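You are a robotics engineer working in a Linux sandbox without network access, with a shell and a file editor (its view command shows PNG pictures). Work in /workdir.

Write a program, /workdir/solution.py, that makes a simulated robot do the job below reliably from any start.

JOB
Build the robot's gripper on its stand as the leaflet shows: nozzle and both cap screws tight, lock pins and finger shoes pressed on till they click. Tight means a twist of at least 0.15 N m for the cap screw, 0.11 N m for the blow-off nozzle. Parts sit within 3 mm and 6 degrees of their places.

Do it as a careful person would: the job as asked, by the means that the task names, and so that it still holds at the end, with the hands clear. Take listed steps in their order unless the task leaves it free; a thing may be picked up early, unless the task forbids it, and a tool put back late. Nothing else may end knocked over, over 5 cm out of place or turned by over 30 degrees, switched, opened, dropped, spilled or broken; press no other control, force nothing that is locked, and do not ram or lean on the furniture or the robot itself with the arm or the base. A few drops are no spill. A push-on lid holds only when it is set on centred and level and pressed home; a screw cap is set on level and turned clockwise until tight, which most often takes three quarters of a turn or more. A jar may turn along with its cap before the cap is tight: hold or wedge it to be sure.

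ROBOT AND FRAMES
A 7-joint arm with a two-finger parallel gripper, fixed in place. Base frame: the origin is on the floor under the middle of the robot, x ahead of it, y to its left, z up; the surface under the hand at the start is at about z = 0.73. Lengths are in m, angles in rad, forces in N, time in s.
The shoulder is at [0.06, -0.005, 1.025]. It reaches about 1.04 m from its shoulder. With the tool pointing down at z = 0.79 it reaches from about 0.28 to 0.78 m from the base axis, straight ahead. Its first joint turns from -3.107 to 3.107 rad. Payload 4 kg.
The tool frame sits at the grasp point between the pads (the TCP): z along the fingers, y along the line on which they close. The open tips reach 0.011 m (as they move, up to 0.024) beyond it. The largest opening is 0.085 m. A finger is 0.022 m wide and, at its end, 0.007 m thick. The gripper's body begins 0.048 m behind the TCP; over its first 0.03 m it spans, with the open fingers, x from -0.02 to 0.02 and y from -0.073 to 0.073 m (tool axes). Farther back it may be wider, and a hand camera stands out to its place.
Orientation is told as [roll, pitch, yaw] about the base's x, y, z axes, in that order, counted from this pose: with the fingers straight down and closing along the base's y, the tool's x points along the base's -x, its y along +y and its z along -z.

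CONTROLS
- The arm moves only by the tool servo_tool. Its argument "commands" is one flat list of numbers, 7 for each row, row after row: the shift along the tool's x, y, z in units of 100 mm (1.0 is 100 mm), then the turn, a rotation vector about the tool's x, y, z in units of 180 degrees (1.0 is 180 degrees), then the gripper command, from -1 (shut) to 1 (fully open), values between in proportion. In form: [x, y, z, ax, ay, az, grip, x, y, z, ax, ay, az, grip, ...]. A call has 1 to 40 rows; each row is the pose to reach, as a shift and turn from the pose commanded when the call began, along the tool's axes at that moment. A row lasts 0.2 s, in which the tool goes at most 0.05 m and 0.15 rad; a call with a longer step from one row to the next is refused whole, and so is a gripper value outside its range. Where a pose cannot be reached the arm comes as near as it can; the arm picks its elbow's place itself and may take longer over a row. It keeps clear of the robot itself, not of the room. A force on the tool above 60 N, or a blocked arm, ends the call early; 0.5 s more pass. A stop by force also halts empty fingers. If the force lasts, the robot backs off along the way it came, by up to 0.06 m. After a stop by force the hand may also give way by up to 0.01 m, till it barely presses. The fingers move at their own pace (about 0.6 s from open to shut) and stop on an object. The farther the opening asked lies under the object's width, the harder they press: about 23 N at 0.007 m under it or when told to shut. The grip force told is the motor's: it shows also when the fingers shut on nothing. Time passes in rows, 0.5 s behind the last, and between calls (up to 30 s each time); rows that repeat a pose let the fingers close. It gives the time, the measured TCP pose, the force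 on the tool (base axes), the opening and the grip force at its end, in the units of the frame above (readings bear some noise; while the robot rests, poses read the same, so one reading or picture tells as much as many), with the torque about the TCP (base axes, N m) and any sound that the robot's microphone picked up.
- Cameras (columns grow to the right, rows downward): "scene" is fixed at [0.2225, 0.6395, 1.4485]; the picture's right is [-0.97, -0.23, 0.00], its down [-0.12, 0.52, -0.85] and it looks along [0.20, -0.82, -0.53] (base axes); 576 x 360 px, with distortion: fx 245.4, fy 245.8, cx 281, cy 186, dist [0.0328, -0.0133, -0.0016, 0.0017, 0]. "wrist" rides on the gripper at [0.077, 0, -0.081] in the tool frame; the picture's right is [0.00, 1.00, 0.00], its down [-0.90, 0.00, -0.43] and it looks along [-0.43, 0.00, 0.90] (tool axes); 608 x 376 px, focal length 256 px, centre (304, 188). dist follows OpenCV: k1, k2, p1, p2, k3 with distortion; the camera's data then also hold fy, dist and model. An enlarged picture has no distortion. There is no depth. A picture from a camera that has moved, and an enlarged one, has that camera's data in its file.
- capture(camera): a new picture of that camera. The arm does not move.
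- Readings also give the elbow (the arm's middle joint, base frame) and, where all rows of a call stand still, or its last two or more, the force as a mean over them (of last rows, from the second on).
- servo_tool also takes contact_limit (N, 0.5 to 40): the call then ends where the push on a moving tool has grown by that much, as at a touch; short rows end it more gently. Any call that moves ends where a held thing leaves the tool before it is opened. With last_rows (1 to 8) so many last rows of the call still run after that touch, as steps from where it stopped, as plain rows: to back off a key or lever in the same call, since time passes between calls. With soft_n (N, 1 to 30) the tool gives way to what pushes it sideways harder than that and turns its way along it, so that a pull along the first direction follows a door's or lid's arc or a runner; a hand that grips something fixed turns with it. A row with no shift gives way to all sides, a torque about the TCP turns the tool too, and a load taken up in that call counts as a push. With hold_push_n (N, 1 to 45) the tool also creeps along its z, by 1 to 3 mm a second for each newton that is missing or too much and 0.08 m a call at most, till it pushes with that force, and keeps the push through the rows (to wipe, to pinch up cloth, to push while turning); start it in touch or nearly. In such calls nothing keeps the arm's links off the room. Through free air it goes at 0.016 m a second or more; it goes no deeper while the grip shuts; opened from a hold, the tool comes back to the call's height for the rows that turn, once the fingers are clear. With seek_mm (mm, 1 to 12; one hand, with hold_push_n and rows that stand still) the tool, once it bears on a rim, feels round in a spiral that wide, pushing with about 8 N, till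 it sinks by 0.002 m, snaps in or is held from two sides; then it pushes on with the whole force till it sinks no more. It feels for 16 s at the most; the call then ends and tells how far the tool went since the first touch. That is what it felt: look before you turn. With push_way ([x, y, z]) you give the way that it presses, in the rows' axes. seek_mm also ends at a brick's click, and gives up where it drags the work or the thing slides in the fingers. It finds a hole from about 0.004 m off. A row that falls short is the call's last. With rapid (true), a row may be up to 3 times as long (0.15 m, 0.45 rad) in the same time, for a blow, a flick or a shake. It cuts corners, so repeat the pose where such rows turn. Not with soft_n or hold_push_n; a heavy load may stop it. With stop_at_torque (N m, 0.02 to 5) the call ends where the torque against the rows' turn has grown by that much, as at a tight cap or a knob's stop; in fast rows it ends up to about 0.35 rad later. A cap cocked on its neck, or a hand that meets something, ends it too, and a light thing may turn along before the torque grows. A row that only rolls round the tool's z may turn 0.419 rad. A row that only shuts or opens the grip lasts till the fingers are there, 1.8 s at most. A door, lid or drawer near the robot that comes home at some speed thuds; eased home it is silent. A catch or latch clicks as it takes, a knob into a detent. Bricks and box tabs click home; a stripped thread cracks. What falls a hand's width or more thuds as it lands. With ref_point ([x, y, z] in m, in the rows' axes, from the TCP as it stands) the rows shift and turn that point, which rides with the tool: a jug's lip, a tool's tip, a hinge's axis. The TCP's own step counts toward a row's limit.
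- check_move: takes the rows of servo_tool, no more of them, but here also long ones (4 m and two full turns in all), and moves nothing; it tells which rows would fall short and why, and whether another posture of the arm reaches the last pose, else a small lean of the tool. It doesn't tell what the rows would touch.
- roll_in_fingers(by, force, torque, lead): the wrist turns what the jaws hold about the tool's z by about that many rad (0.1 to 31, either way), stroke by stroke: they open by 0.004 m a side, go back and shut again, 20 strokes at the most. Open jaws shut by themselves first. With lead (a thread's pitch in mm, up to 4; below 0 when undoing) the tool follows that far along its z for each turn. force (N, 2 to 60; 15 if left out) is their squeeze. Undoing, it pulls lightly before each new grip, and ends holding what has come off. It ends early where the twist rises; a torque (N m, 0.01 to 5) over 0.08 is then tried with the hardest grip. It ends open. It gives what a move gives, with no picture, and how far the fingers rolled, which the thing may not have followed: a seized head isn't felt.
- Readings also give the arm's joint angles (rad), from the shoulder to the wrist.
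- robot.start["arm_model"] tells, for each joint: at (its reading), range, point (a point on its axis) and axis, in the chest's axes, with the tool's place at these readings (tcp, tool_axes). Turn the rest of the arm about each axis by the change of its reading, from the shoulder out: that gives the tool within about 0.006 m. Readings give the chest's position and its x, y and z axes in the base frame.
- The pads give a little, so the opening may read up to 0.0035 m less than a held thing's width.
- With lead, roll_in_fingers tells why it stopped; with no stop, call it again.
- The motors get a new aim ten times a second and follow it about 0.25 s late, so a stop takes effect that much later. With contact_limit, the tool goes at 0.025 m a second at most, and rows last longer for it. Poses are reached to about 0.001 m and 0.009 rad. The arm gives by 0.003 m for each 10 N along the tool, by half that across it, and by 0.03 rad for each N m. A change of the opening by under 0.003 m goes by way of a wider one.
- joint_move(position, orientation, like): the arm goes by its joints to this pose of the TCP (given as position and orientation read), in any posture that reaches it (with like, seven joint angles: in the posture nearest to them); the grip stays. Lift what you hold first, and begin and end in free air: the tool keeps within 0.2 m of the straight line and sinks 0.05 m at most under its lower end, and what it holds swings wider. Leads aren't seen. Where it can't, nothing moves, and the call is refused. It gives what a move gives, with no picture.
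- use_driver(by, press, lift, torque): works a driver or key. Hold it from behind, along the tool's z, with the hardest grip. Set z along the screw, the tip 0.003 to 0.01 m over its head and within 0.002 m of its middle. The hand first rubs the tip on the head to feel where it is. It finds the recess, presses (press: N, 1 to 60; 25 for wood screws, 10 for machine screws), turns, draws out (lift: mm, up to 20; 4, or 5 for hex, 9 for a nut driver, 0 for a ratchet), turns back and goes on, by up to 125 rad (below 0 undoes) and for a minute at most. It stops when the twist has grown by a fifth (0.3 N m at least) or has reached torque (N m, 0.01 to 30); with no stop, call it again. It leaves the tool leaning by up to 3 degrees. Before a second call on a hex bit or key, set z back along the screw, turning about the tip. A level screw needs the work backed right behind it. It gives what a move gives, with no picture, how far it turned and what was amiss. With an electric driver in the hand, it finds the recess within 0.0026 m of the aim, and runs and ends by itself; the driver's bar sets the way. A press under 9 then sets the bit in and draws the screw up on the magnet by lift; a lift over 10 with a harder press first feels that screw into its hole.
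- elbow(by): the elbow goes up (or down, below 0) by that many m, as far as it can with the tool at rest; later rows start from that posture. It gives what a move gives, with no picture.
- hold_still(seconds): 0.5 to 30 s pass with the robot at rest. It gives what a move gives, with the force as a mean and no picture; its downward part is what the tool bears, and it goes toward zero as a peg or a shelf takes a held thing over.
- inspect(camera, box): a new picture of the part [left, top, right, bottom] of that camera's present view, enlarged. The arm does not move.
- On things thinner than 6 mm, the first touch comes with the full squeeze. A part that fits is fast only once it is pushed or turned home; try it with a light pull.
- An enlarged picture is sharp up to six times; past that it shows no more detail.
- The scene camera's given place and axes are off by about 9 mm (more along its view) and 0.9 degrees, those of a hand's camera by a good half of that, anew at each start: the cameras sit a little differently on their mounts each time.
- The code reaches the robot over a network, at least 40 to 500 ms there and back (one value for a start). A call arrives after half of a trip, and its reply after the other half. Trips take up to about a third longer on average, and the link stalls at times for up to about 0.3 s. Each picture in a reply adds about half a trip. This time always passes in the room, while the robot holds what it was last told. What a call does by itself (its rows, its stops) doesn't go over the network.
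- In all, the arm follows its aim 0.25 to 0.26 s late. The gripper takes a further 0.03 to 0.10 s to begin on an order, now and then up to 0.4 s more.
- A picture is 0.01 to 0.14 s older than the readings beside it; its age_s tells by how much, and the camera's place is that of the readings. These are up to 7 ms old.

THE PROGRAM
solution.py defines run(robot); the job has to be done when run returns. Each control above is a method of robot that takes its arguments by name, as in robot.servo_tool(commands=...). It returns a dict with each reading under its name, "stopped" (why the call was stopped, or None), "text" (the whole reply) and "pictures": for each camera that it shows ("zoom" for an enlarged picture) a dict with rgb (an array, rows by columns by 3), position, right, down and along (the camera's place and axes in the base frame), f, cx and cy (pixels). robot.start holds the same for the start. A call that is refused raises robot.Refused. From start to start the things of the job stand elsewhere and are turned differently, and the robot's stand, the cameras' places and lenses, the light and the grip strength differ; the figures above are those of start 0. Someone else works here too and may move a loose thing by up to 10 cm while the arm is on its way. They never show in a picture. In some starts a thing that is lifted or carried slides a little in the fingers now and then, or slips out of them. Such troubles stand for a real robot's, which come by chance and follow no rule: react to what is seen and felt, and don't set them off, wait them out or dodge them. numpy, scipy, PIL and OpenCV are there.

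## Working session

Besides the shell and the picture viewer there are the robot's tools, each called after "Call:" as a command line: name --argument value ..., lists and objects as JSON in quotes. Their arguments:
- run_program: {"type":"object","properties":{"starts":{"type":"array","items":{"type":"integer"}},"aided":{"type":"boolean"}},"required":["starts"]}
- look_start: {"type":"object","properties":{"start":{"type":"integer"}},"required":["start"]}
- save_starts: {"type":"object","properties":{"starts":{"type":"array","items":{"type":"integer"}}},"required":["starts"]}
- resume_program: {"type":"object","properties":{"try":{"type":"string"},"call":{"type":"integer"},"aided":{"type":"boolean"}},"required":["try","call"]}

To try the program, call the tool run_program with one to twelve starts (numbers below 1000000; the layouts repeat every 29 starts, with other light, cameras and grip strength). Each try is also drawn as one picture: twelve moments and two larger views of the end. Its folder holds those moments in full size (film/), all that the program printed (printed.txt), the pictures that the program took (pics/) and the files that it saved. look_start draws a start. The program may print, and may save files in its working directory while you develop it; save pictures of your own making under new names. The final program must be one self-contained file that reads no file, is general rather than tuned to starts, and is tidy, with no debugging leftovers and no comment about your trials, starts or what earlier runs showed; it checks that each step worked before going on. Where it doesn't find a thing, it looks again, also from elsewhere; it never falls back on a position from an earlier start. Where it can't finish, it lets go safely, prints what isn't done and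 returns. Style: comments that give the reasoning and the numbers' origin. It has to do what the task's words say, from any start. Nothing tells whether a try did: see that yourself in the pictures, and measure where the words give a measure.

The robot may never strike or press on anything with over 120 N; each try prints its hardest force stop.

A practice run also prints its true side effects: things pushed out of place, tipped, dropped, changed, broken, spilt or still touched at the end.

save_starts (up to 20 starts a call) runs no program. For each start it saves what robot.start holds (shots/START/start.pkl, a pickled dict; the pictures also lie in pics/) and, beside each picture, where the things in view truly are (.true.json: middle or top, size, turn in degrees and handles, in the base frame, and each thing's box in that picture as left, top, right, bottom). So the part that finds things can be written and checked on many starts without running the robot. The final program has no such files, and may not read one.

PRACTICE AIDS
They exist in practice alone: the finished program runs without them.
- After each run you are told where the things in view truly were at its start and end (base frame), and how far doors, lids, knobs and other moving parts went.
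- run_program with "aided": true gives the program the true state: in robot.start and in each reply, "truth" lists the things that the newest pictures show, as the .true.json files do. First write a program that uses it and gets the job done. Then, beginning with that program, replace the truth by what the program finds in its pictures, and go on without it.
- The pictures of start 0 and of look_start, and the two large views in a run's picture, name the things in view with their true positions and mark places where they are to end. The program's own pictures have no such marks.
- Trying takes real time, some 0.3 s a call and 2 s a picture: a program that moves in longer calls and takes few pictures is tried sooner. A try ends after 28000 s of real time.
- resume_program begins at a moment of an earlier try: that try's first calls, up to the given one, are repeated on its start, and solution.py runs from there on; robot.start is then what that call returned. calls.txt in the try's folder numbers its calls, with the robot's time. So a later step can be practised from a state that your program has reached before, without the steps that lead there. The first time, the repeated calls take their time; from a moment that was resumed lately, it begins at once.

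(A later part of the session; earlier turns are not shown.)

```bash
cd /workdir; cat src/f_hand.py
```

```text
# ---------------------------------------------------------------- looking and handling

PARTS = {PLATE: 1, BODY: 1, NOZZLE: 1, SHOE: 2, SENSOR: 2, PIN: 2, FINGER: 2, SCREW: 2, DOWEL: 2}


class Held(Thing):
    """A part in the fingers, with its pose in the tool's frame."""

    def __init__(self, part, pose, centre, width, opening):
        super().__init__(part.shape, pose)
        self.part, self.centre, self.width, self.opening = part, centre, width, opening

    @property
    def grips(self):
        return Grips(self.centre, [inv(self.pose)], [self.width], [0.0])


def alike(pose, thing):
    """The key looks the same turned by half a turn; of the two poses, the one nearer to the thing's."""
    return pose @ turn(z=PI) if thing.shape is KEY and pose[:3, 0] @ thing.pose[:3, 0] < 0 else pose


class Eyes:
    """Finds the things with the wrist camera and keeps their places."""

    def __init__(self, robot):
        self.robot, self.arm = robot, Arm(robot)
        self.lens = robot.start["pictures"]["wrist"]
        self.camera = None
        self.things = []        # all that stands somewhere
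        self.loose = []         # the parts among them that are still to be mounted
        self.held = None

    def others(self, thing):
        return [t for t in self.things if t is not thing]

    def forget(self, part):
        self.things, self.loose = self.others(part), [t for t in self.loose if t is not part]

    def go(self, T, opening=None):
        """Takes the tool through the air to T."""
        arm = self.arm
        for _ in range(3):
            poses = path(arm.aim, T, arm.width if self.held else max(opening or 0, arm.width), self.held, self.things)
            if poses is None:
                raise Trouble("there is no free way for the hand")
            arrived = arm.follow(poses + [T, T], opening)
            self.feel()
            # The elbow drifts sideways over time, and reach is planned with the elbow up.
            if abs(arm.joints[2] * np.sin(arm.joints[1])) > (0.45 if arrived else 0.1):
                arm.control("elbow", by=0.1)
                arrived = arrived and arm.move(T, rest=2)
            if arrived:
                return
        raise Trouble(f"the arm did not get there ({arm.stopped or 'it fell short'})")

    def feel(self):
        """Checks that what was in the hand still is."""
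        if self.held and self.arm.width < self.held.opening - 4:
            part = self.held.part
            part.pose, self.held = self.arm.pose @ self.held.pose, None
            part.pose = supported(part, self.things)
            self.things.append(part)
            raise Trouble(f"the {part.shape.name} has left the fingers")

    def shoot(self, points=None, margin=0.0):
        """A picture from where the camera is: all of it, or enlarged round the points."""
        if points is None:
            picture = self.robot.capture(camera="wrist")["pictures"]["wrist"]
        else:
            local = carry(inv(self.arm.pose @ Camera.MOUNT @ self.camera.error), points)
            depth, size = np.maximum(local[:, 2:], 40), np.array(self.lens["rgb"].shape[1::-1])
            pixels = (self.lens["cx"], self.lens["cy"]) + self.lens["f"] * local[:, :2] / depth
            border = max(margin * self.lens["f"] / depth.mean(), 8)
            low = np.clip(pixels.min(0) - border, 0, size - 40)
            high = np.clip(pixels.max(0) + border, low + 40, size)
            picture = self.robot.inspect(camera="wrist", box=[int(x) for x in (*low, *high)])["pictures"]["zoom"]
        self.camera = self.camera or Camera(picture["rgb"])
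        return View(picture, self.camera, self.arm.width)

    def look(self, point, points, distance, lean=(0, 0, 0), up=None, margin=0.0):
        """Goes to look at a point and gives the view in a list, which is empty if there is no way to."""
        up = unit((point - SHOULDER) * (1, 1, 0)) if up is None else up
        for T in view_poses(point, distance, np.array(lean), up):
            if clearance(Thing(hand_shape(WIDEST, WIDEST), T), self.things) >= 25:
                self.go(T, WIDEST)
                return [self.shoot(points, margin)]
        return []

    def explore(self):
        """Finds the stand, the camera's error, and all the other things."""
        self.things, self.loose = [], []
        for azimuth in (-0.3, 0.4, -1.0, 1.1):
            outward = np.array([np.cos(azimuth), np.sin(azimuth), 0])
            T = next(view_poses(SHOULDER * (1, 1, 0) + BENCH * UP + 600 * outward, 520, np.zeros(3), outward))
            if not self.camera:
                self.arm.unfold(T)
            self.go(T, WIDEST)
            found = search(STAND, [self.shoot()], [], 1)
            if found and found[0].belief > 0.4:
                break
        else:
            raise Trouble("the stand is not to be seen")
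        self.stand = found[0]
        self.things.append(self.stand)
        views = self.calibrate()
        self.things.append(find_leaflet(views, self.stand, self.things))
        self.tray, self.key, self.holder = (self.find(shape, views) for shape in (TRAY, KEY, HOLDER))
        self.key_home = frame(self.key.pose[:3, 0], UP, carry(self.holder.pose, (0, 0, 4)))
        for shape, count in PARTS.items():
            self.loose += self.discover(shape, views, count)

    def calibrate(self):
        """Finds how the camera sits on its mount, from views of the stand that differ in all ways.

        Only views with the stand off their middle tell the camera's roll from the stand's turn, so
        a wide view and those of a survey count too. These are returned.
        """
        X, Y = self.stand.pose[:3, 0], self.stand.pose[:3, 1]
        close, offsets, leeway = [], [], (20, 20, 5, 0.002, 0.002, 1)
        for distance, lean, up in ((340, 0.6 * Y, Y), (260, 0.35 * X, Y + 2 * X), (420, 0 * X, Y + 2 * X),
                                   (300, 0 * X, Y), (260, -0.35 * X, Y - 2 * X), (280, -0.35 * Y, Y)):
            for view in self.look(self.stand.middle, carry(self.stand.pose, STAND.corners), distance, lean, up, 18):
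                close.append(view)
                offsets.append((view.hand.pose - self.arm.pose)[:3, 3])
        fit(self.stand, close, [], 14, leeway, calibrate=True)
        views = self.look(carry(self.stand.pose, (0, 190, 0)), None, 520, up=Y) + self.survey()
        if [fit(self.stand, close + views, [], reach, leeway, calibrate=True) for reach in (5, 2)][-1] < SURE:
            raise Trouble("the views of the stand do not agree")
        # The tool's readings, the camera's places and the bench's height differ by a millimetre or so.
        rise = (BENCH - self.stand.pose[2, 3]) * UP
        self.stand.pose = frame(self.stand.pose[:3, 0], UP, self.stand.pose[:3, 3] + rise)
        self.camera.rise += rise[2]
        self.arm.rebase(np.mean(offsets, axis=0) + rise)
        return views

    def survey(self, spots=None):
        """Views from above of these spots, or of all the bench round the stand; each overlaps the next by half."""
        if spots is None:
            spots = carry(self.stand.pose, [(x, y, 0) for row, y in enumerate((250, 90, -70, -230))
                                            for x in (-360, -160, 40, 240, 440)[::(-1) ** row]])
        field = np.array([(-210, -125, 0), (210, -125, 0), (210, 125, 0), (-210, 125, 0)]) @ self.stand.pose[:3, :3].T
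        return [view for spot in spots for view in self.look(spot, spot + field, 440, up=self.stand.pose[:3, 1])]

    def discover(self, shape, views, wanted):
        """Up to so many new things of a shape. Doubtful ones count only after a close look."""
        kept = []
        for thing in search(shape, views, self.things, wanted, lambda p: np.linalg.norm((p - SHOULDER)[:2]) < 1000)[:wanted + 3]:
            if len(kept) < wanted and all(np.linalg.norm(t.middle - thing.middle) > shape.radius / 2 for t in kept):
                self.things.append(thing)
                resting_pose = supported(thing, self.others(thing))
                if thing.belief > SURE and thing.upright and gap(resting_pose, thing.pose)[0] < 4:
                    thing.pose = resting_pose
                    kept.append(thing)
                elif self.examine(thing):
                    kept.append(thing)
                else:
                    self.forget(thing)
        return kept

    def find(self, shape, views=(), near=None):
        """A new thing of a shape: from these views, else round the point near, else anywhere."""
        found = self.discover(shape, views, 1)
        if not found and near is not None:
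            near = near * (1, 1, 0) + BENCH * UP
            found = self.discover(shape, self.survey(near + np.outer((-60, 0, 60), self.stand.pose[:3, 1] + self.stand.pose[:3, 0])), 1)
        found = found or self.discover(shape, self.survey(), 1)
        if not found:
            raise Trouble(f"the {shape.name} is not to be seen")
        return found[0]

    def close_views(self, thing):
        """A view of the thing from above, and one from the side from which most of it shows."""
        middle, corners = thing.middle, carry(thing.pose, thing.shape.corners)
        distance, outward = 170 + 1.2 * thing.shape.radius, unit((middle - SHOULDER) * (1, 1, 0))
        points = thing.skin()[::7]

        def hidden(lean):
            eye = middle - unit(lean - UP) * distance
            return np.mean(cast(self.others(thing), eye, unit(points - eye))[0] < np.linalg.norm(points - eye, axis=1))

        side = min((0.55 * np.cross(UP, outward) * s + 0.15 * outward for s in (1, -1)), key=hidden)
        return [view for lean in (0 * side, side) for view in self.look(middle, corners, distance, lean, margin=16)]

    def measure(self, thing, views, others=None):
        """Fits a thing that is about where it was thought to be; it may have come to lean a little."""
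        others, level = others or self.others(thing), thing.pose[2, 2] > 0.99
        tries = []
        for tilt in (0.002, 0.1)[not level:]:
            pose = frame(thing.pose[:3, 0], UP, thing.pose[:3, 3]) if tilt < 0.1 else thing.pose
            trial = Thing(thing.shape, pose)
            score = belief(trial, views, others, 4, leeway=(20, 20, 4, tilt, tilt, 1))
            # Standing straight is exact where it holds, so a lean has to be plain to be believed.
            tries.append((score - (0.08 + (trial.pose[2, 2] > np.cos(0.035))) * (level and tilt == 0.1), score, trial.pose))
        _, thing.belief, thing.pose = max(tries, key=lambda t: t[0])

    def examine(self, thing):
        """Looks closely at a loose thing and puts its pose right; tells whether it is there."""
        views, others = self.close_views(thing), self.others(thing)
        self.measure(thing, views)
        rivals = [Thing(thing.shape, supported(thing, others))]
        if gap(rivals[0].pose, thing.pose)[0] < 2.5:
            rivals = []
        if thing.belief < 0.6:
            rivals += search(thing.shape, views, others, 1)[:1]
        for rival in (r for r in rivals if np.linalg.norm(r.middle - thing.middle) < 40):
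            self.measure(rival, views, others)
            if rival.belief > thing.belief:
                thing.pose, thing.belief = alike(rival.pose, thing), rival.belief
        if gap(resting_pose := supported(thing, others), thing.pose)[0] < 2.5:
            thing.pose = resting_pose
        return thing.belief > 0.35


class Hands(Eyes):
    """Takes parts up and sets them down."""

    def fetch(self, part, goal=None):
        """Takes a part in hand with a grip that suits the station that goal(things) gives, or any parking place.

        Returns the station and the grip. On the way the part may be set down and gripped anew.
        """
        misses = 0
        for attempt in range(12):
            if not self.examine(part):
                self.find_again(part)
            others = self.others(part)
            # Every third miss gives a grip of another kind its chance.
            hops = misses % 3 < 2 and plan(resting(part, others), goal and goal(others), self.stand, self.tray)
            last = hops and len(hops) == 1
            hops = hops or rescue(part, others, self.stand, attempt)
            if not hops or not self.pick(part, *hops[0][:2]):
                misses += 1
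                continue
            _, grip, end = hops[0]
            if last:
                return end, grip
            self.lower(end, grip)
            self.release(end, grip)
            misses = 0
        raise Trouble(f"the {part.shape.name} could not be taken up")

    def find_again(self, part):
        self.things = self.others(part)
        found = self.find(part.shape, near=part.middle)
        part.pose, self.things = alike(found.pose, part), self.others(found) + [part]
        self.examine(part)

    def reach(self, part, station, grip):
        """Brings the open fingers round a part. Gives the pose that they will leave it in, or None."""
        arm, (pose, tool, opening) = self.arm, station.choice(grip)
        self.go(tool @ shift(z=-HOVER), opening)
        # A last look, since someone may have moved the part while the arm was on its way.
        view = self.shoot(carry(part.pose, part.shape.corners), 10)
        outline = Outline(part, view, station.things)
        if len(outline.points) > 15 and outline.agreement() < 0.15:
            return None
        arm.move(tool @ shift(z=-25), step=12, contact_limit=6)
        if arm.settle(tool @ shift(z=-20), contact_limit=6):
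            arm.follow([tool @ shift(z=-back) for back in (15, 11, 8, 6, 4, 2, 1, 0, 0)], contact_limit=6)
        if gap(arm.pose, tool)[0] < 3:
            return pose
        arm.move(tool @ shift(z=-HOVER), step=12)
        return None

    def pick(self, part, station, grip):
        """Grips a part and lifts it free; tells whether that worked."""
        arm, grips, opening = self.arm, station.grips, station.choice(grip)[2]
        pose = self.reach(part, station, grip)
        if pose is None:
            return False
        arm.follow([arm.aim], 0)
        if grips.width[grip] - 4 < arm.width < opening - 2:
            self.held = Held(part, self.squared(inv(arm.pose) @ pose, grips, grip), grips.centre, grips.width[grip], arm.width)
            self.things = self.others(part)
            lifted = arm.move(shift(*station.way * (station.depth + 8)) @ arm.aim, step=5, contact_limit=20)
            self.feel()
            if lifted:
                return True
        self.let_go(opening)
        return False

    @staticmethod
    def squared(seen, grips, grip):
        """A part's pose in the shut fingers: they centre and square it, and leave it three freedoms of six."""
        planned = inv(grips.poses[grip])
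        centre = carry(planned, grips.centre)
        offset = (carry(seen, grips.centre) - centre) * (1, 0, 1)
        return shift(*centre + offset) @ turn(y=rotation_vector(seen @ inv(planned))[1]) @ shift(*-centre) @ planned

    def check_hold(self):
        """Looks whether the part has slid in the fingers, and allows for it."""
        held = self.held
        view = self.shoot(carry(self.arm.pose @ held.pose, held.shape.corners), 10)
        tool = view.hand.pose
        part = Thing(held.shape, tool @ held.pose)
        agreement = fit(part, [view], self.things, 5, (1, 0.1, 2.5, 0.003, 0.03, 0.003), tool[:3, :3])
        # One view places a small part to some 2 mm, so less than that is no slide.
        if agreement > 0.4 and gap(inv(tool) @ part.pose, held.pose)[0] > (1.0 if held.shape is KEY else 2.5):
            held.pose = inv(tool) @ part.pose

    def height(self, station):
        """How far the held part still is from a station."""
        return ((self.arm.pose @ self.held.pose) - station.pose)[:3, 3] @ station.way

    def lower(self, station, grip):
        """Brings the held part down to a station, into its hole if it has one."""
        arm, pose, way, depth = self.arm, station.choice(grip)[0], station.way, station.depth

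        def tool(height):
            return shift(*way * height) @ pose @ inv(self.held.pose)

        self.go(tool(depth + 20))
        self.check_hold()
        arm.move(tool(depth + 5), step=6, contact_limit=5)
        arm.settle(tool(depth + 5), contact_limit=5)
        # Short rows keep the first touch gentle; the chamfers lead a part in from about half a mm off.
        arm.move(tool(-3), step=1.5, contact_limit=7)
        self.feel()
        entered = max(3.5, depth - 5) if depth else 6.0
        if depth and self.height(station) > entered:
            arm.press(-way, 10, 2, seek_mm=4)
            self.feel()
        if self.height(station) > entered:
            raise Trouble(f"the {self.held.shape.name} stays {self.height(station):.0f} mm above its place")
        if depth > 6 and self.height(station) > 3:
            arm.press(-way, 10, 8)

    def let_go(self, opening):
        """Opens the fingers and draws them back."""
        arm = self.arm
        if self.held:
            self.held.part.pose = arm.pose @ self.held.pose
            self.things.append(self.held.part)
        self.held = None
        arm.follow([arm.aim], opening)
        arm.move(arm.aim @ shift(z=-HOVER), step=12, contact_limit=15)

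    def release(self, station, grip):
        """Lets go at a station; in a hole of the tray the part slides to the bottom."""
        part = self.held.part
        self.let_go(station.choice(grip)[2])
        if station.depth and self.tray.distance(station.pose[None, :3, 3])[0] < 0:
            part.pose = supported(Thing(part.shape, station.choice(grip)[0]), [self.tray])

    def set_down(self):
        """Parks the held part: upright if the grip allows, else on the bench as it hangs."""
        held, stand = self.held, self.stand
        hanging = self.arm.pose @ held.pose
        for stations in (parking(held.shape, stand, self.tray, self.things, grips=held.grips),
                         on_the_bench(held.shape, shift(*-hanging[:3, 3]) @ hanging, free_spots(held.shape, stand, self.things),
                                      self.things, spins=1, grips=held.grips)):
            for station in sorted(stations, key=lambda s: s.cost.min()):
                if station.suits(0):
                    self.lower(station, 0)
                    return self.release(station, 0)
        raise Trouble(f"there is no place to set the {held.shape.name} down")

    def free_hand(self):
        """After trouble: sets down what is held and takes the hand up, as far as that can be done."""
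        arm = self.arm
        for _ in range(3):
            try:
                arm.aim = arm.pose
                if not self.held:
                    return self.let_go(min(arm.width + 8, WIDEST))
                arm.move(shift(z=25) @ arm.aim, step=3, contact_limit=20)
                self.feel()
                return self.set_down()
            except (Trouble, self.robot.Refused):
                pass
        # With no way to a free place, the part goes straight down till it bears on something.
        arm.move(shift(z=BENCH - arm.pose[2, 3]) @ arm.pose, step=3, contact_limit=5)
        self.let_go(min(arm.width + 8, WIDEST))
```

```bash
cd /workdir; cat src/g_job.py; cat dev/t_job.py; cat dev/o.py; cat dev/build.py
```

```text
# ---------------------------------------------------------------- the job

# The leaflet's steps: a name, the part, what it sits on, its pose on that, and how far it slides in.
SIDES = {"left": -1, "right": 1}
STEPS = ([("plate", PLATE, "stand", shift(z=40), 10)]
         + [(f"{side} dowel", DOWEL, "plate", shift(38 * s, -11, 4), 10) for side, s in SIDES.items()]
         + [("body", BODY, "plate", shift(z=14), 16)]
         + [(f"{side} screw", SCREW, "body", shift(66 * s, 0, -3), 11) for side, s in SIDES.items()]
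         + [("nozzle", NOZZLE, "plate", shift(97.5, 0, 9), 5)]
         + [(f"{side} sensor", SENSOR, "body", shift(24 * s, -33, 10), 16) for side, s in SIDES.items()]
         + [(f"{side} finger", FINGER, "body", turn(z=PI * (s < 0)) @ shift(33, 0, 46), 7) for side, s in SIDES.items()]
         + [(f"{side} pin", PIN, f"{side} finger", shift(9, 0, -6), 18) for side in SIDES]
         + [(f"{side} shoe", SHOE, f"{side} finger", shift(-13, 0, 44), 12) for side in SIDES])


class Job(Hands):
    def __init__(self, robot):
        super().__init__(robot)
        self.parts = {}         # by the names of the steps

    def work(self):
        """The steps in their order, as (what, action)."""
        steps = [("finding the things", self.explore), ("clearing the stand", self.clear)]
        for name, *step in STEPS:
            steps.append((f"mounting the {name}", functools.partial(self.mount, name, *step)))
            if name == "right screw":
                steps += [("tightening the screws", self.tighten_screws), ("putting the key back", self.put_back)]
            if name == "nozzle":
                steps.append(("tightening the nozzle", self.tighten_nozzle))
        return steps

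    def build(self):
        steps = self.work()
        for index, (what, action) in enumerate(steps):
            for _ in range(4):
                try:
                    action()
                    break
                except (Trouble, self.robot.Refused) as trouble:
                    print(f"Trouble with {what}: {trouble}.")
                    self.free_hand()
            else:
                print("Not done: " + ", ".join(what for what, _ in steps[index:]) + ".")
                break
        self.arm.move(shift(z=40) @ self.arm.aim, contact_limit=10)

    def clear(self):
        """Parks the parts that lie on the plate, or where the gripper will hem them in."""
        built = {"stand": self.stand}
        for name, shape, base, pose, _ in STEPS:
            built[name] = Thing(shape, built[base].pose @ pose)
        gripper = list(built.values())[1:]
        for part in sorted((t for t in self.loose if t.shape is not PLATE), key=lambda t: -t.pose[2, 3]):
            lifted = [Thing(PLATE, shift(z=z) @ t.pose) for t in self.loose if t.shape is PLATE for z in (8, 22)]
            column = [Thing(part.shape, shift(z=z) @ part.pose) for z in (15, 40, 65)]
            if (clearance(Thing(part.shape, shift(z=4) @ part.pose), lifted, 1) < 0.5
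                    or min(clearance(t, gripper, 12) for t in column) < 11):
                station, grip = self.fetch(part)
                self.lower(station, grip)
                self.release(station, grip)

    def next_part(self, shape):
        parts = [t for t in self.loose if t.shape is shape] or [self.find(shape)]
        part = max(parts, key=lambda t: t.belief + t.upright)
        self.loose = [t for t in self.loose if t is not part]
        return part

    def check(self, part, pose):
        """Looks whether a part sits at a pose, and notes how it has used its play."""
        self.measure(part, self.close_views(part))
        offset = carry(pose, part.shape.middle) - part.middle
        angle = angle_between(part.pose[:3, 2], UP) if part.shape.spins else gap(part.pose, pose)[1]
        # The job allows 3 mm and 6 degrees; the rest is left for the error of the look.
        if part.belief < 0.3 or np.linalg.norm(offset * (1, 1, 0.8)) > 2.5 or angle > 0.09:
            raise Trouble(f"the {part.shape.name} is not seen at its place")
        part.pose = frame(part.pose[:3, 0], UP, (*part.pose[:2, 3], pose[2, 3]))

    def mount(self, name, shape, base, pose, depth):
        base = self.parts.get(base, self.stand)
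        if name not in self.parts:
            self.parts[name] = self.next_part(shape)
        elif base is not self.stand:
            self.check(base, base.pose)
        part, pose = self.parts[name], base.pose @ pose
        station, grip = self.fetch(part, lambda things: Station(shape, pose, depth, things, usual_grips(shape).straight))
        self.lower(station, grip)
        if shape in (PIN, SHOE):
            self.arm.press(-UP, 25, 10)
        self.release(station, grip)
        part.pose = station.choice(grip)[0]
        self.check(part, part.pose)

    def tighten_screws(self):
        grips = usual_grips(KEY)
        screws = [self.parts[f"{side} screw"] for side in SIDES]

        def over(screw, things):
            return Station(KEY, frame((1, 0, 0), UP, carry(screw.pose, (0, 0, 31))), 0, things,
                           grips.centred & (grips.width == 18), spins=12)

        _, grip = self.fetch(self.key, functools.partial(over, screws[0]))
        for screw in screws:
            station = over(screw, self.things)
            if not station.suits(grip):
                raise Trouble("the key does not get to the screw")
            self.drive(screw, station.choice(grip)[0])

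    def drive(self, screw, pose):
        arm = self.arm
        self.go(shift(z=20) @ pose @ inv(self.held.pose))
        self.check_hold()
        for _ in range(8):
            arm.settle(pose @ inv(self.held.pose), contact_limit=5)
            # 0.25 N m leaves a margin over the 0.15 asked for.
            arm.control("use_driver", by=60, press=10, lift=5, torque=0.25)
            self.feel()
            if "twist" in (arm.stopped or ""):
                break
            pose = shift(z=-2) @ pose
        else:
            raise Trouble(f"the screw did not come tight ({arm.stopped})")
        screw.pose[2, 3] = self.parts["body"].pose[2, 3] - 10
        arm.move(shift(z=20) @ arm.aim, step=4)

    def put_back(self):
        station, grip = self.held and Station(KEY, self.key_home, 30, self.things, grips=self.held.grips), 0
        if not (station and station.suits(grip)):
            if self.held:
                self.set_down()
            station, grip = self.fetch(self.key, lambda things: Station(KEY, self.key_home, 30, things))
        self.lower(station, grip)
        self.release(station, grip)
        self.key.pose = self.key_home
        if not self.examine(self.key) or gap(self.key.pose, self.key_home)[0] > 8:
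            raise Trouble("the key is not seen in its holder")
        for name in ("body", "left screw", "right screw"):
            self.check(self.parts[name], self.parts[name].pose)

    def tighten_nozzle(self):
        nozzle = self.parts["nozzle"]
        station = Station(NOZZLE, nozzle.pose, 0, self.others(nozzle), usual_grips(NOZZLE).centred)
        grip = (station.cost.min(0) + station.grips.cost).argmin()
        if not station.suits(grip) or self.reach(nozzle, station, grip) is None:
            raise Trouble("the fingers do not get round the nozzle")
        # 0.16 N m leaves a margin over the 0.11 asked for; the thread's pitch is 1.5 mm.
        for _ in range(4):
            self.arm.control("roll_in_fingers", by=31, force=15, torque=0.16, lead=1.5)
            if "rose to the torque" in (self.arm.stopped or ""):
                break
        else:
            raise Trouble(f"the nozzle did not come tight ({self.arm.stopped})")
        self.let_go(station.choice(grip)[2])
        nozzle.pose[2, 3] = self.parts["plate"].pose[2, 3] + 3
        self.check(nozzle, nozzle.pose)


def run(robot):
    Job(robot).build()


# ---- development only: trace of the job
import time, pickle, traceback, os
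TS_ = {'plate': (15.5, 0, 7), 'body': (0, -10.5, 26), 'finger': (0, 0, 28), 'pin': (0, 0, 17.5), 'sensor': (0, 0, 21.5), 'dowel': (0, 0, 13),
       'screw': (0, 0, 13), 'nozzle': (0, 0, 41.5), 'shoe': (0, 0, 9.5), 'key': (0, 0, 62)}
SHAPES_ = {v.name: v for v in list(globals().values()) if isinstance(v, Shape)}
OPT = {}
class Pk(pickle.Pickler):
    def persistent_id(s, o):
        if isinstance(o, Shape): return o.name
        if isinstance(o, (View, Recorder)): return '-'
        if isinstance(o, type) and o in (Thing, Camera, Arm): return '*' + o.__name__
class Un(pickle.Unpickler):
    def persistent_load(s, n): return REC if n == '-' else globals()[n[1:]] if n[0] == '*' else SHAPES_[n]
def log(*a):
    TR.write(f"[{REC.n} {REC.t:.0f}s cpu{time.process_time():.0f}] " + ' '.join(str(np.round(x, 1)) if isinstance(x, (float, np.ndarray, np.floating)) else str(x) for x in a) + '\n'); TR.flush()
def vs_truth(t):
    k = t.shape.name.split()[-1]; c = [x for x in REC.truth if x['name'].split()[-1] == k]
    if k not in TS_ or not c: return ''
    m = carry(t.pose, TS_[k]); x = min(c, key=lambda x: np.linalg.norm(np.array(x['centre']) * 1000 - m))
    dy = (np.degrees(heading(t.pose)) - x['yaw'] + 90) % 180 - 90
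    return f"err {np.round(m - np.array(x['centre']) * 1000, 1)} " + ('' if t.shape.spins else f"dyaw {dy:.1f} ") + f"tilt {np.degrees(angle_between(t.pose[:3, 2], UP)):.0f}/{x['tilt']}"
def where(t): return carry(inv(JOB.stand.pose), t.middle).round(0) if hasattr(JOB, 'stand') else t.middle.round(0)
def wrap(owner, name, after, before=None):
    f = owner[name] if isinstance(owner, dict) else getattr(owner, name)
    def g(*a, **k):
        if before: before(*a, **k)
        r = f(*a, **k)
        if after: after(r, *a, **k)
        return r
    if isinstance(owner, dict): owner[name] = g
    else: setattr(owner, name, g)
def hops_text(h):
    return 'NONE' if not h else '>'.join(f"{np.degrees(angle_between(-a.choice(g)[1][:3, 2], UP)):.0f}/{np.degrees(angle_between(-b.choice(g)[1][:3, 2], UP)):.0f} w{a.grips.width[g]} o{a.choice(g)[2]}/{b.choice(g)[2]} c{a.cost[:, g].min():.1f}/{b.cost[:, g].min():.1f} at{(carry(inv(a.grips.poses[g]), a.grips.centre) - (0, 0, tip_reach(a.grips.width[g])))[::2].round()}" for a, g, b in h)
def run(robot):
    global REC, TR, JOB
    REC, TR = Recorder(robot), open('trace.txt', 'w')
    np.set_printoptions(suppress=True)
    wrap(Eyes, 'measure', lambda r, s, t, *a, **k: log(' measure', t.shape.name, where(t), f'b{t.belief:.2f}', vs_truth(t)))
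    wrap(Eyes, 'discover', lambda r, s, sh, *a: log(' discover', sh.name, *[f'{where(t)} b{t.belief:.2f}' for t in r]))
    wrap(globals(), 'find_leaflet', lambda r, *a: log(' leaflet', where(r), f'b{r.belief:.2f}', 'cam', JOB.camera.error[:3, 3], 'bias', JOB.arm.bias))
    wrap(globals(), 'plan', lambda r, *a: log(' plan', hops_text(r)))
    wrap(globals(), 'rescue', lambda r, *a: log(' rescue', hops_text(r)))
    wrap(globals(), 'path', lambda r, *a: r is None and log(' path NONE'))
    wrap(Hands, 'pick', lambda r, s, *a: log(' pick', r, 'width', s.arm.width))
    wrap(Hands, 'check_hold', lambda r, s: log(' hold', (s.held.pose - s.h0)[:3, 3], f'{np.degrees(gap(s.held.pose, s.h0)[1]):.1f}deg', vs_truth(Thing(s.held.shape, s.arm.pose @ s.held.pose))) if s.held else 0, lambda s: setattr(s, 'h0', s.held.pose))
    wrap(Hands, 'lower', lambda r, s, st, g, *a, **k: log(' lowered', (s.arm.pose @ s.held.pose - st.choice(g)[0])[:3, 3], 'F', s.arm.force))
    wrap(Arm, 'press', lambda r, s, w, f, *a, **k: log(' press', f, r, 'z', (s.pose @ JOB.held.pose)[2, 3] - 730 if JOB.held else s.pose[2, 3] - 730, 'F', s.force))
    wrap(Hands, 'free_hand', None, lambda s: log('!! TROUBLE', traceback.format_exc().split('\n')[-2]))
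    if OPT.get('loose'):
        Job.tighten_screws = Job.tighten_nozzle = Job.put_back = lambda s: None
    REC.log = log
    JOB = job = Job(REC) if not OPT.get('state') else Job.__new__(Job)
    first = 0
    if OPT.get('state'):
        first, job.__dict__ = Un(open(OPT['state'], 'rb')).load(); job.lens = job.lens or dict(rgb=np.zeros((376, 608, 3)), f=256.5, cx=304, cy=188)
    def keep(k):
        d = dict(job.__dict__); d.pop('work'); d['lens'] = dict(job.lens, rgb=np.zeros((376, 608, 0)))
        Pk(open(f'state{k:02d}_{REC.n}.pkl', 'wb')).dump((k, d))
    steps = job.work()
    def traced(k, what, action):
        def go():
            try:
                if hasattr(job, 'stand') and not job.held: keep(k)
            except Exception as e: log('keep failed', e)
            log('==', k, what); action()
        return what, go
    job.work = lambda: [traced(k, *s) for k, s in enumerate(steps) if first <= k <= OPT.get('last', 99)]
    try:
        job.build()
    except Exception:
        log(traceback.format_exc()); print(traceback.format_exc()[-400:])
    log('end'); print(f'{REC.n} calls, cpu {time.process_time():.0f}')
OPT.update()
"""usage: build.py [extra files]; no extras -> final program"""
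import sys,glob
ex=sys.argv[1:]
out=''.join(open(f).read() for f in sorted(glob.glob('/workdir/src/*.py')))
if ex: out+=open('/workdir/dev/record.py').read()+''.join(open(f).read() for f in ex)
open('/workdir/solution.py','w').write(out.rstrip()+'\n')
```

```bash
cd /workdir; cat dev/t_k2.py; cat dev/record.py; cat dev/mock.py; cat dev/u1.py dev/u2.py dev/logs.py dev/tr.sh; ls runs dev
```

```text
TIP = Shape("tip", [rod(0, 0, 3.2, 0, 16, STEEL)])
SHAPES_['tip'] = TIP
STEPS = [s for s in STEPS if 'dowel' not in s[0]]
OPT.update(last=6)
Job.clear = lambda s: None
def socket_heading(screw, view):
    a = np.linspace(0, 2 * PI, 72, endpoint=False)
    ring = carry(screw.pose, (0, 0, 26)) + np.arange(2.7, 4.1, 0.15)[:, None, None] * np.c_[np.cos(a), np.sin(a), 0 * a]
    return np.angle(-(view.colours(view.pixels(ring))[..., 2] * np.exp(6j * a)).sum()) / 6
def true_yaw(screw):
    c = [x for x in REC.truth if x['name'] == 'cap screw']
    if not c: return 0.0, 0.0
    x = min(c, key=lambda x: np.linalg.norm(np.array(x['centre']) * 1000 - screw.middle)); return x['yaw'], x['centre'][2] * 1000
def sight_tip(self):
    arm, held, tray = self.arm, self.held, self.tray
    spots = carry(tray.pose, np.mgrid[-70:71:10, 20:51:10, 28:29].reshape(3, -1).T)
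    room = np.min([t.distance(spots) for t in self.others(tray)], axis=0)
    station = Station(KEY, shift(*spots[(np.minimum(room, 40) - np.linalg.norm(spots - tray.middle, axis=1) / 100).argmax()]), 0, self.things, spins=12, grips=held.grips)
    if not station.suits(0): raise Trouble('no sight')
    pose, tool, _ = station.choice(0)
    self.go(shift(z=12) @ tool)
    arm.move(shift(z=-8) @ tool, step=1, contact_limit=2)
    z0 = (arm.pose @ held.pose - pose)[2, 3]; F0 = arm.force
    arm.press(-UP, 2, 4)
    z1 = (arm.pose @ held.pose - pose)[2, 3]
    log(' touch', z0, F0, z1, arm.force)
    for h in (10, 25):
        arm.move(shift(z=h) @ tool, rest=2)
        view = self.shoot(carry(arm.pose @ held.pose, TIP.corners), 8)
        hand = view.hand.pose
        tip = Thing(TIP, shift(z=-z1) @ hand @ held.pose); t0 = tip.pose
        a = fit(tip, [view], self.things + [Thing(Shape('h', KEY.solids[1:]), hand @ held.pose)], 5, (5, 5, 0.01, 0.002, 0.002, 0.002))
        log(' sight', h, f'a{a:.2f}', (inv(t0) @ tip.pose)[:3, 3].round(2).tolist(), 'hand-arm', (hand - arm.pose)[:3, 3].round(2).tolist(), vs_truth(Thing(KEY, arm.pose @ held.pose)))
    handle = carry(held.pose, (0, 0, 114)); foot = (inv(hand) @ tip.pose)[:3, 3]
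    held.pose = frame(held.pose[:3, 0], handle - foot, foot)
def tighten_screws(self):
    arm = self.arm
    screws = [self.parts[f"{side} screw"] for side in SIDES]
    for s in screws:
        views = self.close_views(s); self.measure(s, views); s.hex = socket_heading(s, views[0])
        log(' hex', np.degrees(s.hex), true_yaw(s), (np.degrees(s.hex) - true_yaw(s)[0] + 30) % 60 - 30)
    g = usual_grips(KEY)
    self.fetch(self.key, lambda things: Station(KEY, frame((1, 0, 0), UP, carry(screws[0].pose, (0, 0, 26))), 0, things, spins=12))
    sight_tip(self)
    for n, screw in enumerate(screws):
        top = shift(*carry(screw.pose, (0, 0, 26))[:2], self.parts['body'].pose[2, 3] + 23)
        def tool(psi, h, d=(0, 0)): return top @ shift(*d, h) @ turn(z=psi) @ inv(self.held.pose)
        def tip(): return (arm.pose @ self.held.pose - top)[:3, 3]
        def arc(psi):
            q = joints_for(np.array([tool(psi - k * PI / 12 + 0.1, 4) for k in range(22)]))[:, 6]
            ok = np.r_[np.isfinite(q[0]), abs(np.diff(q)) < 1, False]
            return (ok.argmin() - 2) // 4
        def aim(psi, h, d=(0, 0)):
            e = np.zeros(2)
            for _ in range(3):
                back = (psi - heading(arm.aim @ self.held.pose) + 0.9) % (2 * PI) - 0.9
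                poses = [tool(psi - x, h + 1, d + e) for x in np.arange(back - 0.1, 0, -0.14)] if back > 0.9 else []
                arm.follow(poses + straight((poses or [arm.aim])[-1], tool(psi, h, d + e)) + [tool(psi, h, d + e)] * 2)
                off = tip()[:2] - d
                if abs(off).max() < 0.6: break
                e = e - off
            return d + e
        def enter(psi, h, d=(0, 0), tag=''):
            c = aim(psi, h + 2, d); t0 = tip()
            arm.move(tool(psi, h - 7, c), step=1, contact_limit=4)
            self.feel()
            log(' enter', tag, 'from', t0[:2].round(2).tolist(), 'to', (tip() - (0, 0, h)).round(2).tolist(), 'F', arm.force, 'dyaw', np.degrees((heading(arm.pose @ self.held.pose) - psi + PI) % (2 * PI) - PI))
            return h - tip()[2], c
        def out(h): arm.move(shift(z=h + 2 - tip()[2]) @ arm.aim, step=3)
        def peek():
            self.shoot(top[None, :3, 3], 12); return true_yaw(screw)
        psi = max((screw.hex + k * PI / 3 for k in range(6)), key=arc); sixths = arc(psi)
        log(' arc', np.degrees(psi), sixths)
        self.go(tool(psi, 20))
        y0 = peek()[0]
        if n == 0:
            for d, dy in [((0, 0), 0)] + [(d, 0) for d in ((1, 0), (-1, 0), (0, 1), (0, -1), (2, 0), (-2, 0), (0, 2), (0, -2))] + [((0, 0), y) for y in (-6, 6, -12, 12, -20, 30)]:
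                now = np.radians((peek()[0] - y0 + 30) % 60 - 30)
                depth, c = enter(psi + now + np.radians(dy), 0, np.array(d), f'{d} {dy} screw{np.degrees(now):.0f}')
                if depth < 3 and (d in ((2, 0), (0, -2)) or dy in (12, 30)):
                    arm.press(-UP, 8, 2, seek_mm=3); log('  seek ->', tip())
                out(0)
            now = np.radians((peek()[0] - y0 + 30) % 60 - 30)
        else: now = 0
        h, total, tight = 0.0, 0.0, False
        for stroke in range(12):
            for attempt in range(4):
                depth, c = enter(psi + now, h, tag=f'stroke {stroke}')
                if depth < 3:
                    arm.press(-UP, 8, 2, seek_mm=2); depth = h - tip()[2]; log('  seek ->', tip() - (0, 0, h))
                if depth > 3: break
                out(h); now = np.radians((peek()[0] - np.degrees(psi) + 30) % 60 - 30)
            else: raise Trouble('no entry')
            span = sixths * PI / 3 + 0.07 + now; z = tip()[2] + 0.5
            fast = total + span < 30
            for part in ([1.0] if fast else [1.0]):
                a = np.arange(0, span, 0.14 if fast else 0.04)[1:].tolist() + [span]
                poses = [tool(psi + now - x, z - x * 1.25 / (2 * PI)) for x in a]
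                for first in range(0, len(poses), 40):
                    ok = arm.follow(poses[first:first + 40], stop_at_torque=0.2)
                    log(' turned', ok, 'to', np.degrees((psi + now - heading(arm.pose @ self.held.pose)) % (2 * PI)), 'tip', tip(), 'F', arm.force, 'T', REC.last['wrist_torque'], 'q', arm.joints.round(2).tolist())
                    if not ok: break
            self.feel()
            total += (psi + now - heading(arm.pose @ self.held.pose)) % (2 * PI)
            if not ok:
                for k in range(6):
                    a0 = heading(arm.aim @ self.held.pose)
                    arm.follow([tool(a0 - 0.02, tip()[2])] * 4)
                    log('  more', np.degrees(heading(arm.pose @ self.held.pose)), 'T', REC.last['wrist_torque'], 'F', arm.force)
                    if abs(REC.last['wrist_torque'][2]) > 0.35: break
                tight = True
            a0 = heading(arm.aim @ self.held.pose)
            arm.follow([tool(a0 + 0.07, z - span * 0.2)] * 2)
            h = -total * 1.25 / (2 * PI); out(h + 1); now = 0
            log(' stroke', stroke, 'total', total, 'truth', peek(), 'key yaw', np.degrees(heading(arm.pose @ self.held.pose)), vs_truth(Thing(KEY, arm.pose @ self.held.pose)))
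            if tight or total > 45: break
        arm.move(shift(z=25) @ arm.aim, step=8)
        screw.pose[2, 3] = self.parts["body"].pose[2, 3] - 10
    sight_tip(self)
Job.tighten_screws = tighten_screws
_w = Job.work
Job.work = lambda s: [x for x in _w(s) if 'clear' not in x[0]]


# ---- development only: log every call for offline replay
KNOWN_ = {'', 'chest axes', 'position', 'mean force', 'chest position', 'contact_force', 'gripper_width', 'joint angles', "joints allow a turn about the tool's z of", 'grip_force', 'elbow', 'orientation', 'time', 'wrist_torque'}
class Recorder:
    def __init__(s, robot):
        import pickle
        s.p = pickle; s.r = robot; s.start = robot.start; s.Refused = robot.Refused; s.f = open('log.pkl', 'wb'); s.n = 0; s.t = 0; s.truth = []; s.log = None
        s.note('start', {}, robot.start)
    def note(s, name, kw, r):
        q = dict(r); q['pictures'] = {c: {k: v for k, v in p.items() if k != 'rgb'} for c, p in r.get('pictures', {}).items()}
        s.p.dump((name, kw, q), s.f); s.f.flush(); s.last = r; s.t = r.get('time', s.t)
        if q['pictures']: s.truth = r.get('truth', [])
        odd = [l for l in r.get('text', '').split('\n') if name not in ('inspect', 'capture') and l.split(':')[0] not in KNOWN_]
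        if s.log and name != 'elbow' and (odd or 'refused' in r or name in ('use_driver', 'roll_in_fingers') or 'seek_mm' in kw):
            s.log('   .', name, {k: v for k, v in kw.items() if k not in ('commands', 'push_way')}, '|', ' | '.join(odd), r.get('refused', ''))
    def __getattr__(s, name):
        def call(**kw):
            s.n += 1
            try: r = getattr(s.r, name)(**kw)
            except s.Refused as e:
                s.note(name, kw, {'refused': str(e)}); raise
            s.note(name, kw, r); return r
        return call
"""kinematic stand-in for the robot: catches Python errors and planning gaps. usage: mock.py start [opt=val]"""
import sys,os,time,json,numpy as np,cv2
sys.path.insert(0,'/workdir/dev')
import p2,glob
src=''.join(open(f).read() for f in sorted(glob.glob('/workdir/src/*.py')))+open('/workdir/dev/record.py').read()+open('/workdir/dev/t_job.py').read()+"".join(open("/workdir/dev/"+a).read() for a in sys.argv[2:] if "=" not in a)
start=int(sys.argv[1]); d=f'/tmp/mock/{start}'; os.makedirs(d,exist_ok=True); os.chdir(d); open('sol.py','w').write(src)
TH0=p2.prep(start)
exec(compile(src,d+'/sol.py','exec'),globals())
for a in (a for a in sys.argv[2:] if "=" in a): OPT[a.split('=')[0]]=eval(a.split('=')[1])
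TH=[Thing(SHAPES_[t.shape.name],t.pose) for t in TH0]
for t in TH:
    if abs(t.pose[2,3]-730)<1.1: t.pose[2,3]=730
mid=(LOOKS[:,:2]+LOOKS[:,2:4])/2; g=LOOKS[:,6]+np.log(MAT_RGB+8).mean()-mid.sum(1)/3
RGB=np.vstack([np.clip(np.exp(np.c_[g+mid[:,0],g,g+mid[:,1]])-8,0,255),[[25,25,25]]]); RGB[MAT]=MAT_RGB
class Mock:
    class Refused(Exception): pass
    def __init__(s):
        s.T=shift(506,-197,1046); s.T[:3,:3]=FINGERS_DOWN; s.w=85.; s.held=None; s.t=0; s.start=s.reply(); s.start['pictures']={'wrist':s.pic(256.5,304,188,608,376)}
    def reply(s,stopped=None,text=''):
        return {'position':s.T[:3,3]/1000,'orientation':Rotation.from_matrix(s.T[:3,:3]@FINGERS_DOWN).as_euler('xyz'),'joint angles':[0]*7,'gripper_width':s.w/1000,'contact_force':[0,0,0],'wrist_torque':[0,0,0],'stopped':stopped,'text':text,'time':s.t}
    def pic(s,f,cx,cy,w,h):
        C=s.T@Camera.MOUNT; u,v=np.meshgrid(np.arange(w),np.arange(h)); r=unit(np.c_[(u.ravel()+.5-cx)/f,(v.ravel()+.5-cy)/f,np.ones(w*h)])@C[:3,:3].T
        m=np.concatenate([cast(TH,C[:3,3],q)[1] for q in np.array_split(r,8)])
        rgb=cv2.GaussianBlur(RGB[m].reshape(h,w,3),(0,0),.7)+np.random.normal(0,1.5,(h,w,3))
        return dict(rgb=np.clip(rgb,0,255).astype(np.uint8),f=f,cx=cx,cy=cy,position=C[:3,3]/1000,right=C[:3,0],down=C[:3,1],along=C[:3,2])
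    def capture(s,camera): return {'pictures':{'wrist':s.pic(256.5,304,188,608,376)},'text':''}
    def inspect(s,camera,box):
        l,t,r,b=box; assert 0<=l<r<=608 and 0<=t<b<=376,box; k=min(6,480/max(r-l,b-t)); return {'pictures':{'zoom':s.pic(256.5*k,(304-l)*k,(188-t)*k,int((r-l)*k),int((b-t)*k))},'text':''}
    def joint_move(s,position,orientation,like):
        s.T=shift(*np.array(position)*1000); s.T[:3,:3]=Rotation.from_euler('xyz',orientation).as_matrix()@FINGERS_DOWN; return s.reply()
    def use_driver(s,**k):
        t=min((t for t in TH if t.shape is SCREW),key=lambda t:np.linalg.norm(t.middle-s.held.pose[:3,3])); t.pose[2,3]=774; return s.reply('the twist has grown')
    def roll_in_fingers(s,**k): [t for t in TH if t.shape is NOZZLE][0].pose[2,3]=773; return s.reply('the twist at the wrist rose to the torque asked for')
    def hold_still(s,**k): return s.reply()
    def servo_tool(s,commands,**o):
        rows=np.reshape(commands,(-1,7)); assert 1<=len(rows)<=40; A=s.T; worst=9
        for r in rows:
            T=A@shift(*r[:3]*100)@turn(*r[3:6]*PI); a,b=gap(s.T,T); assert a<=50.01 and b<=.1501,(a,b); assert abs(r[6])<=1; s.T=T; s.t+=.2; w=(r[6]+1)*42.5
            if s.held: s.held.pose=T@s.rel
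            if s.held and w>s.w:
                t=s.held; s.held=None; t.pose=shift(z=3)@t.pose; p=carry(inv(TH[1].pose),t.pose[:3,3])
                if t.shape.name in TRAY_HOLES and TH[1].distance(t.pose[None,:3,3])[0]<0: t.pose[2,3]=758-TRAY_HOLES[t.shape.name][2]
            if not s.held and w<s.w:
                for t in TH[3:]:
                    q=carry(inv(T),t.skin()); q=q[(abs(q[:,0])<11)&(q[:,2]<tip_reach(20))&(q[:,2]>-20)&(abs(q[:,1])<s.w/2)]
                    if len(q) and w<np.ptp(q[:,1]): s.held,s.rel,s.w=t,inv(T)@t.pose,np.ptp(q[:,1])-1
            if not s.held: s.w=w
            worst=min(worst,clearance(Thing(hand_shape(round(s.w),round(s.w)),T),[t for t in TH if t is not s.held],2))
        if worst<-.5: log('   !! hand collides',worst)
        if np.isinf(strain(s.T)): log('   !! out of reach')
        s.t+=.6; return s.reply(text='sound: a click' if o.get('hold_push_n',0)>15 else '')
run(Mock())
import sys; sys.path.insert(0,'dev')
from logs import *
np.set_printoptions(suppress=True,precision=2,linewidth=200)
run=sys.argv[1]; L=load(run)
a,b=int(sys.argv[2]),int(sys.argv[3])
for i,(n,kw,r) in enumerate(L):
    if a<=i<=b:
        if 'position' not in r: print(i,n,kw); continue
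        t=[l for l in r['text'].split('\n') if l.startswith(('turned','stopped','joints allow','heard'))]
        print(i,n,{k:v for k,v in kw.items() if k not in('commands','push_way','camera','box')},f"t{r['time']:.0f}",np.array(r['position'])*1000,np.degrees(r['orientation']).round(1),'q',np.array(r['joint angles']),'F',r.get('contact_force'),'w',r.get('gripper_width'),[x[:70] for x in t])
        for x in r.get('truth',[]):
            if x['name'].split()[-1] in ('key','screw'): print('      ',x['name'],np.array(x['centre'])*1000,x['yaw'],x['tilt'])
import sys; sys.path.insert(0,'dev')
from logs import *
run=sys.argv[1]; L=load(run,'names')
idx=[int(x) for x in sys.argv[2].split(',')]
ims=[]
for i in idx:
    j=i
    while not L[j][2].get('pictures'): j-=1
    for c,p in L[j][2]['pictures'].items():
        im=Image.open(p['file']).convert('RGB'); print(j,c,im.size,round(p['f']))
        h=int(sys.argv[3]) if len(sys.argv)>3 else 500
        ims.append(im.resize((int(im.width*h/im.height),h),Image.LANCZOS))
W=sum(i.width for i in ims); o=Image.new('RGB',(W,ims[0].height)); x=0
for i in ims: o.paste(i,(x,0)); x+=i.width
o.save('/tmp/u2.png')
import pickle,glob,numpy as np
from PIL import Image
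def load(run,pics=False):
    out=[]; f=open(f'/workdir/runs/{run}/log.pkl','rb')
    while True:
        try: out.append(pickle.load(f))
        except Exception: break
    if pics:
        F={c:sorted(glob.glob(f'/workdir/runs/{run}/pics/*_{c}.png')) for c in ('scene','wrist','zoom')}
        for i,(n,kw,r) in enumerate(out):
            for c,p in r.get('pictures',{}).items():
                p['file']=F[c].pop(0)
                if pics is True: p['rgb']=np.array(Image.open(p['file']).convert('RGB'))
    return out
#!/bin/bash
# usage: tr.sh run [from-pattern]
grep -v '^  \|discover' /workdir/runs/$1/trace.txt | sed -n "/${2:-== 1 }/,\$p" | sed 's/ cpu[0-9]*//; s/  */ /g; s/servo_tool //; s/stopped: //; s/; the commanded pose.*//; s/the force on the tool changed by as much as was asked/touch/; s/the tool went since the first touch/went/; s/stopped in row/row/; s/{.by.: 60[^}]*} //; s/{.contact_limit.: \([0-9]*\)}/cl\1/; s/{.hold_push_n.: 10, .seek_mm.: 4}/seek/' | cut -c1-${3:-230}
dev:
_all.py
base.py
build.py
c1.py
cal.pkl
cal0.py
col.npy
common.py
d0.npy
k0.py
k1.py
logs.py
m1.py
m2.py
m3.py
m4.py
meas.py
mock.py
mont.py
o.py
p1.py
p2.py
p3.py
p4.py
prof.py
q1.py
q2.py
q3.py
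record.py
show.py
stats.py
t_job.py
t_k1.py
t_k2.py
t_survey.py
tile.py
tr.sh
u1.py
u2.py
v1.py
v10.py
v2.py
v3.py
v4.py
v5.py
v6.py
v7.py
v8.py
v9.py

runs:
002_start1
004_start0
005_start0
006_start0
007_start0
008_start0
009_start0
010_start0
011_start1
012_start1
013_start1
014_start13
014_start21
014_start28
014_start9
015_start13
015_start20
015_start21
015_start9
016_start20
016_start21
016_start22
016_start23
016_start24
016_start25
016_start27
016_start28
016_start6
016_start7
016_start8
016_start9
017_start1
017_start18
017_start3
018_start1
018_start3
019_start1
019_start3
020_start0
020_start10
020_start21
020_start3
020_start6
021_start3
022_start1
022_start16
022_start3
022_start9
```

```bash
cd /workdir; for s in 1 9; do echo ---- $s; sed -n '/== .* tightening/,$p' runs/022_start$s/trace.txt | cut -c1-220 | head -90; done
```

```text
---- 1
---- 9
```

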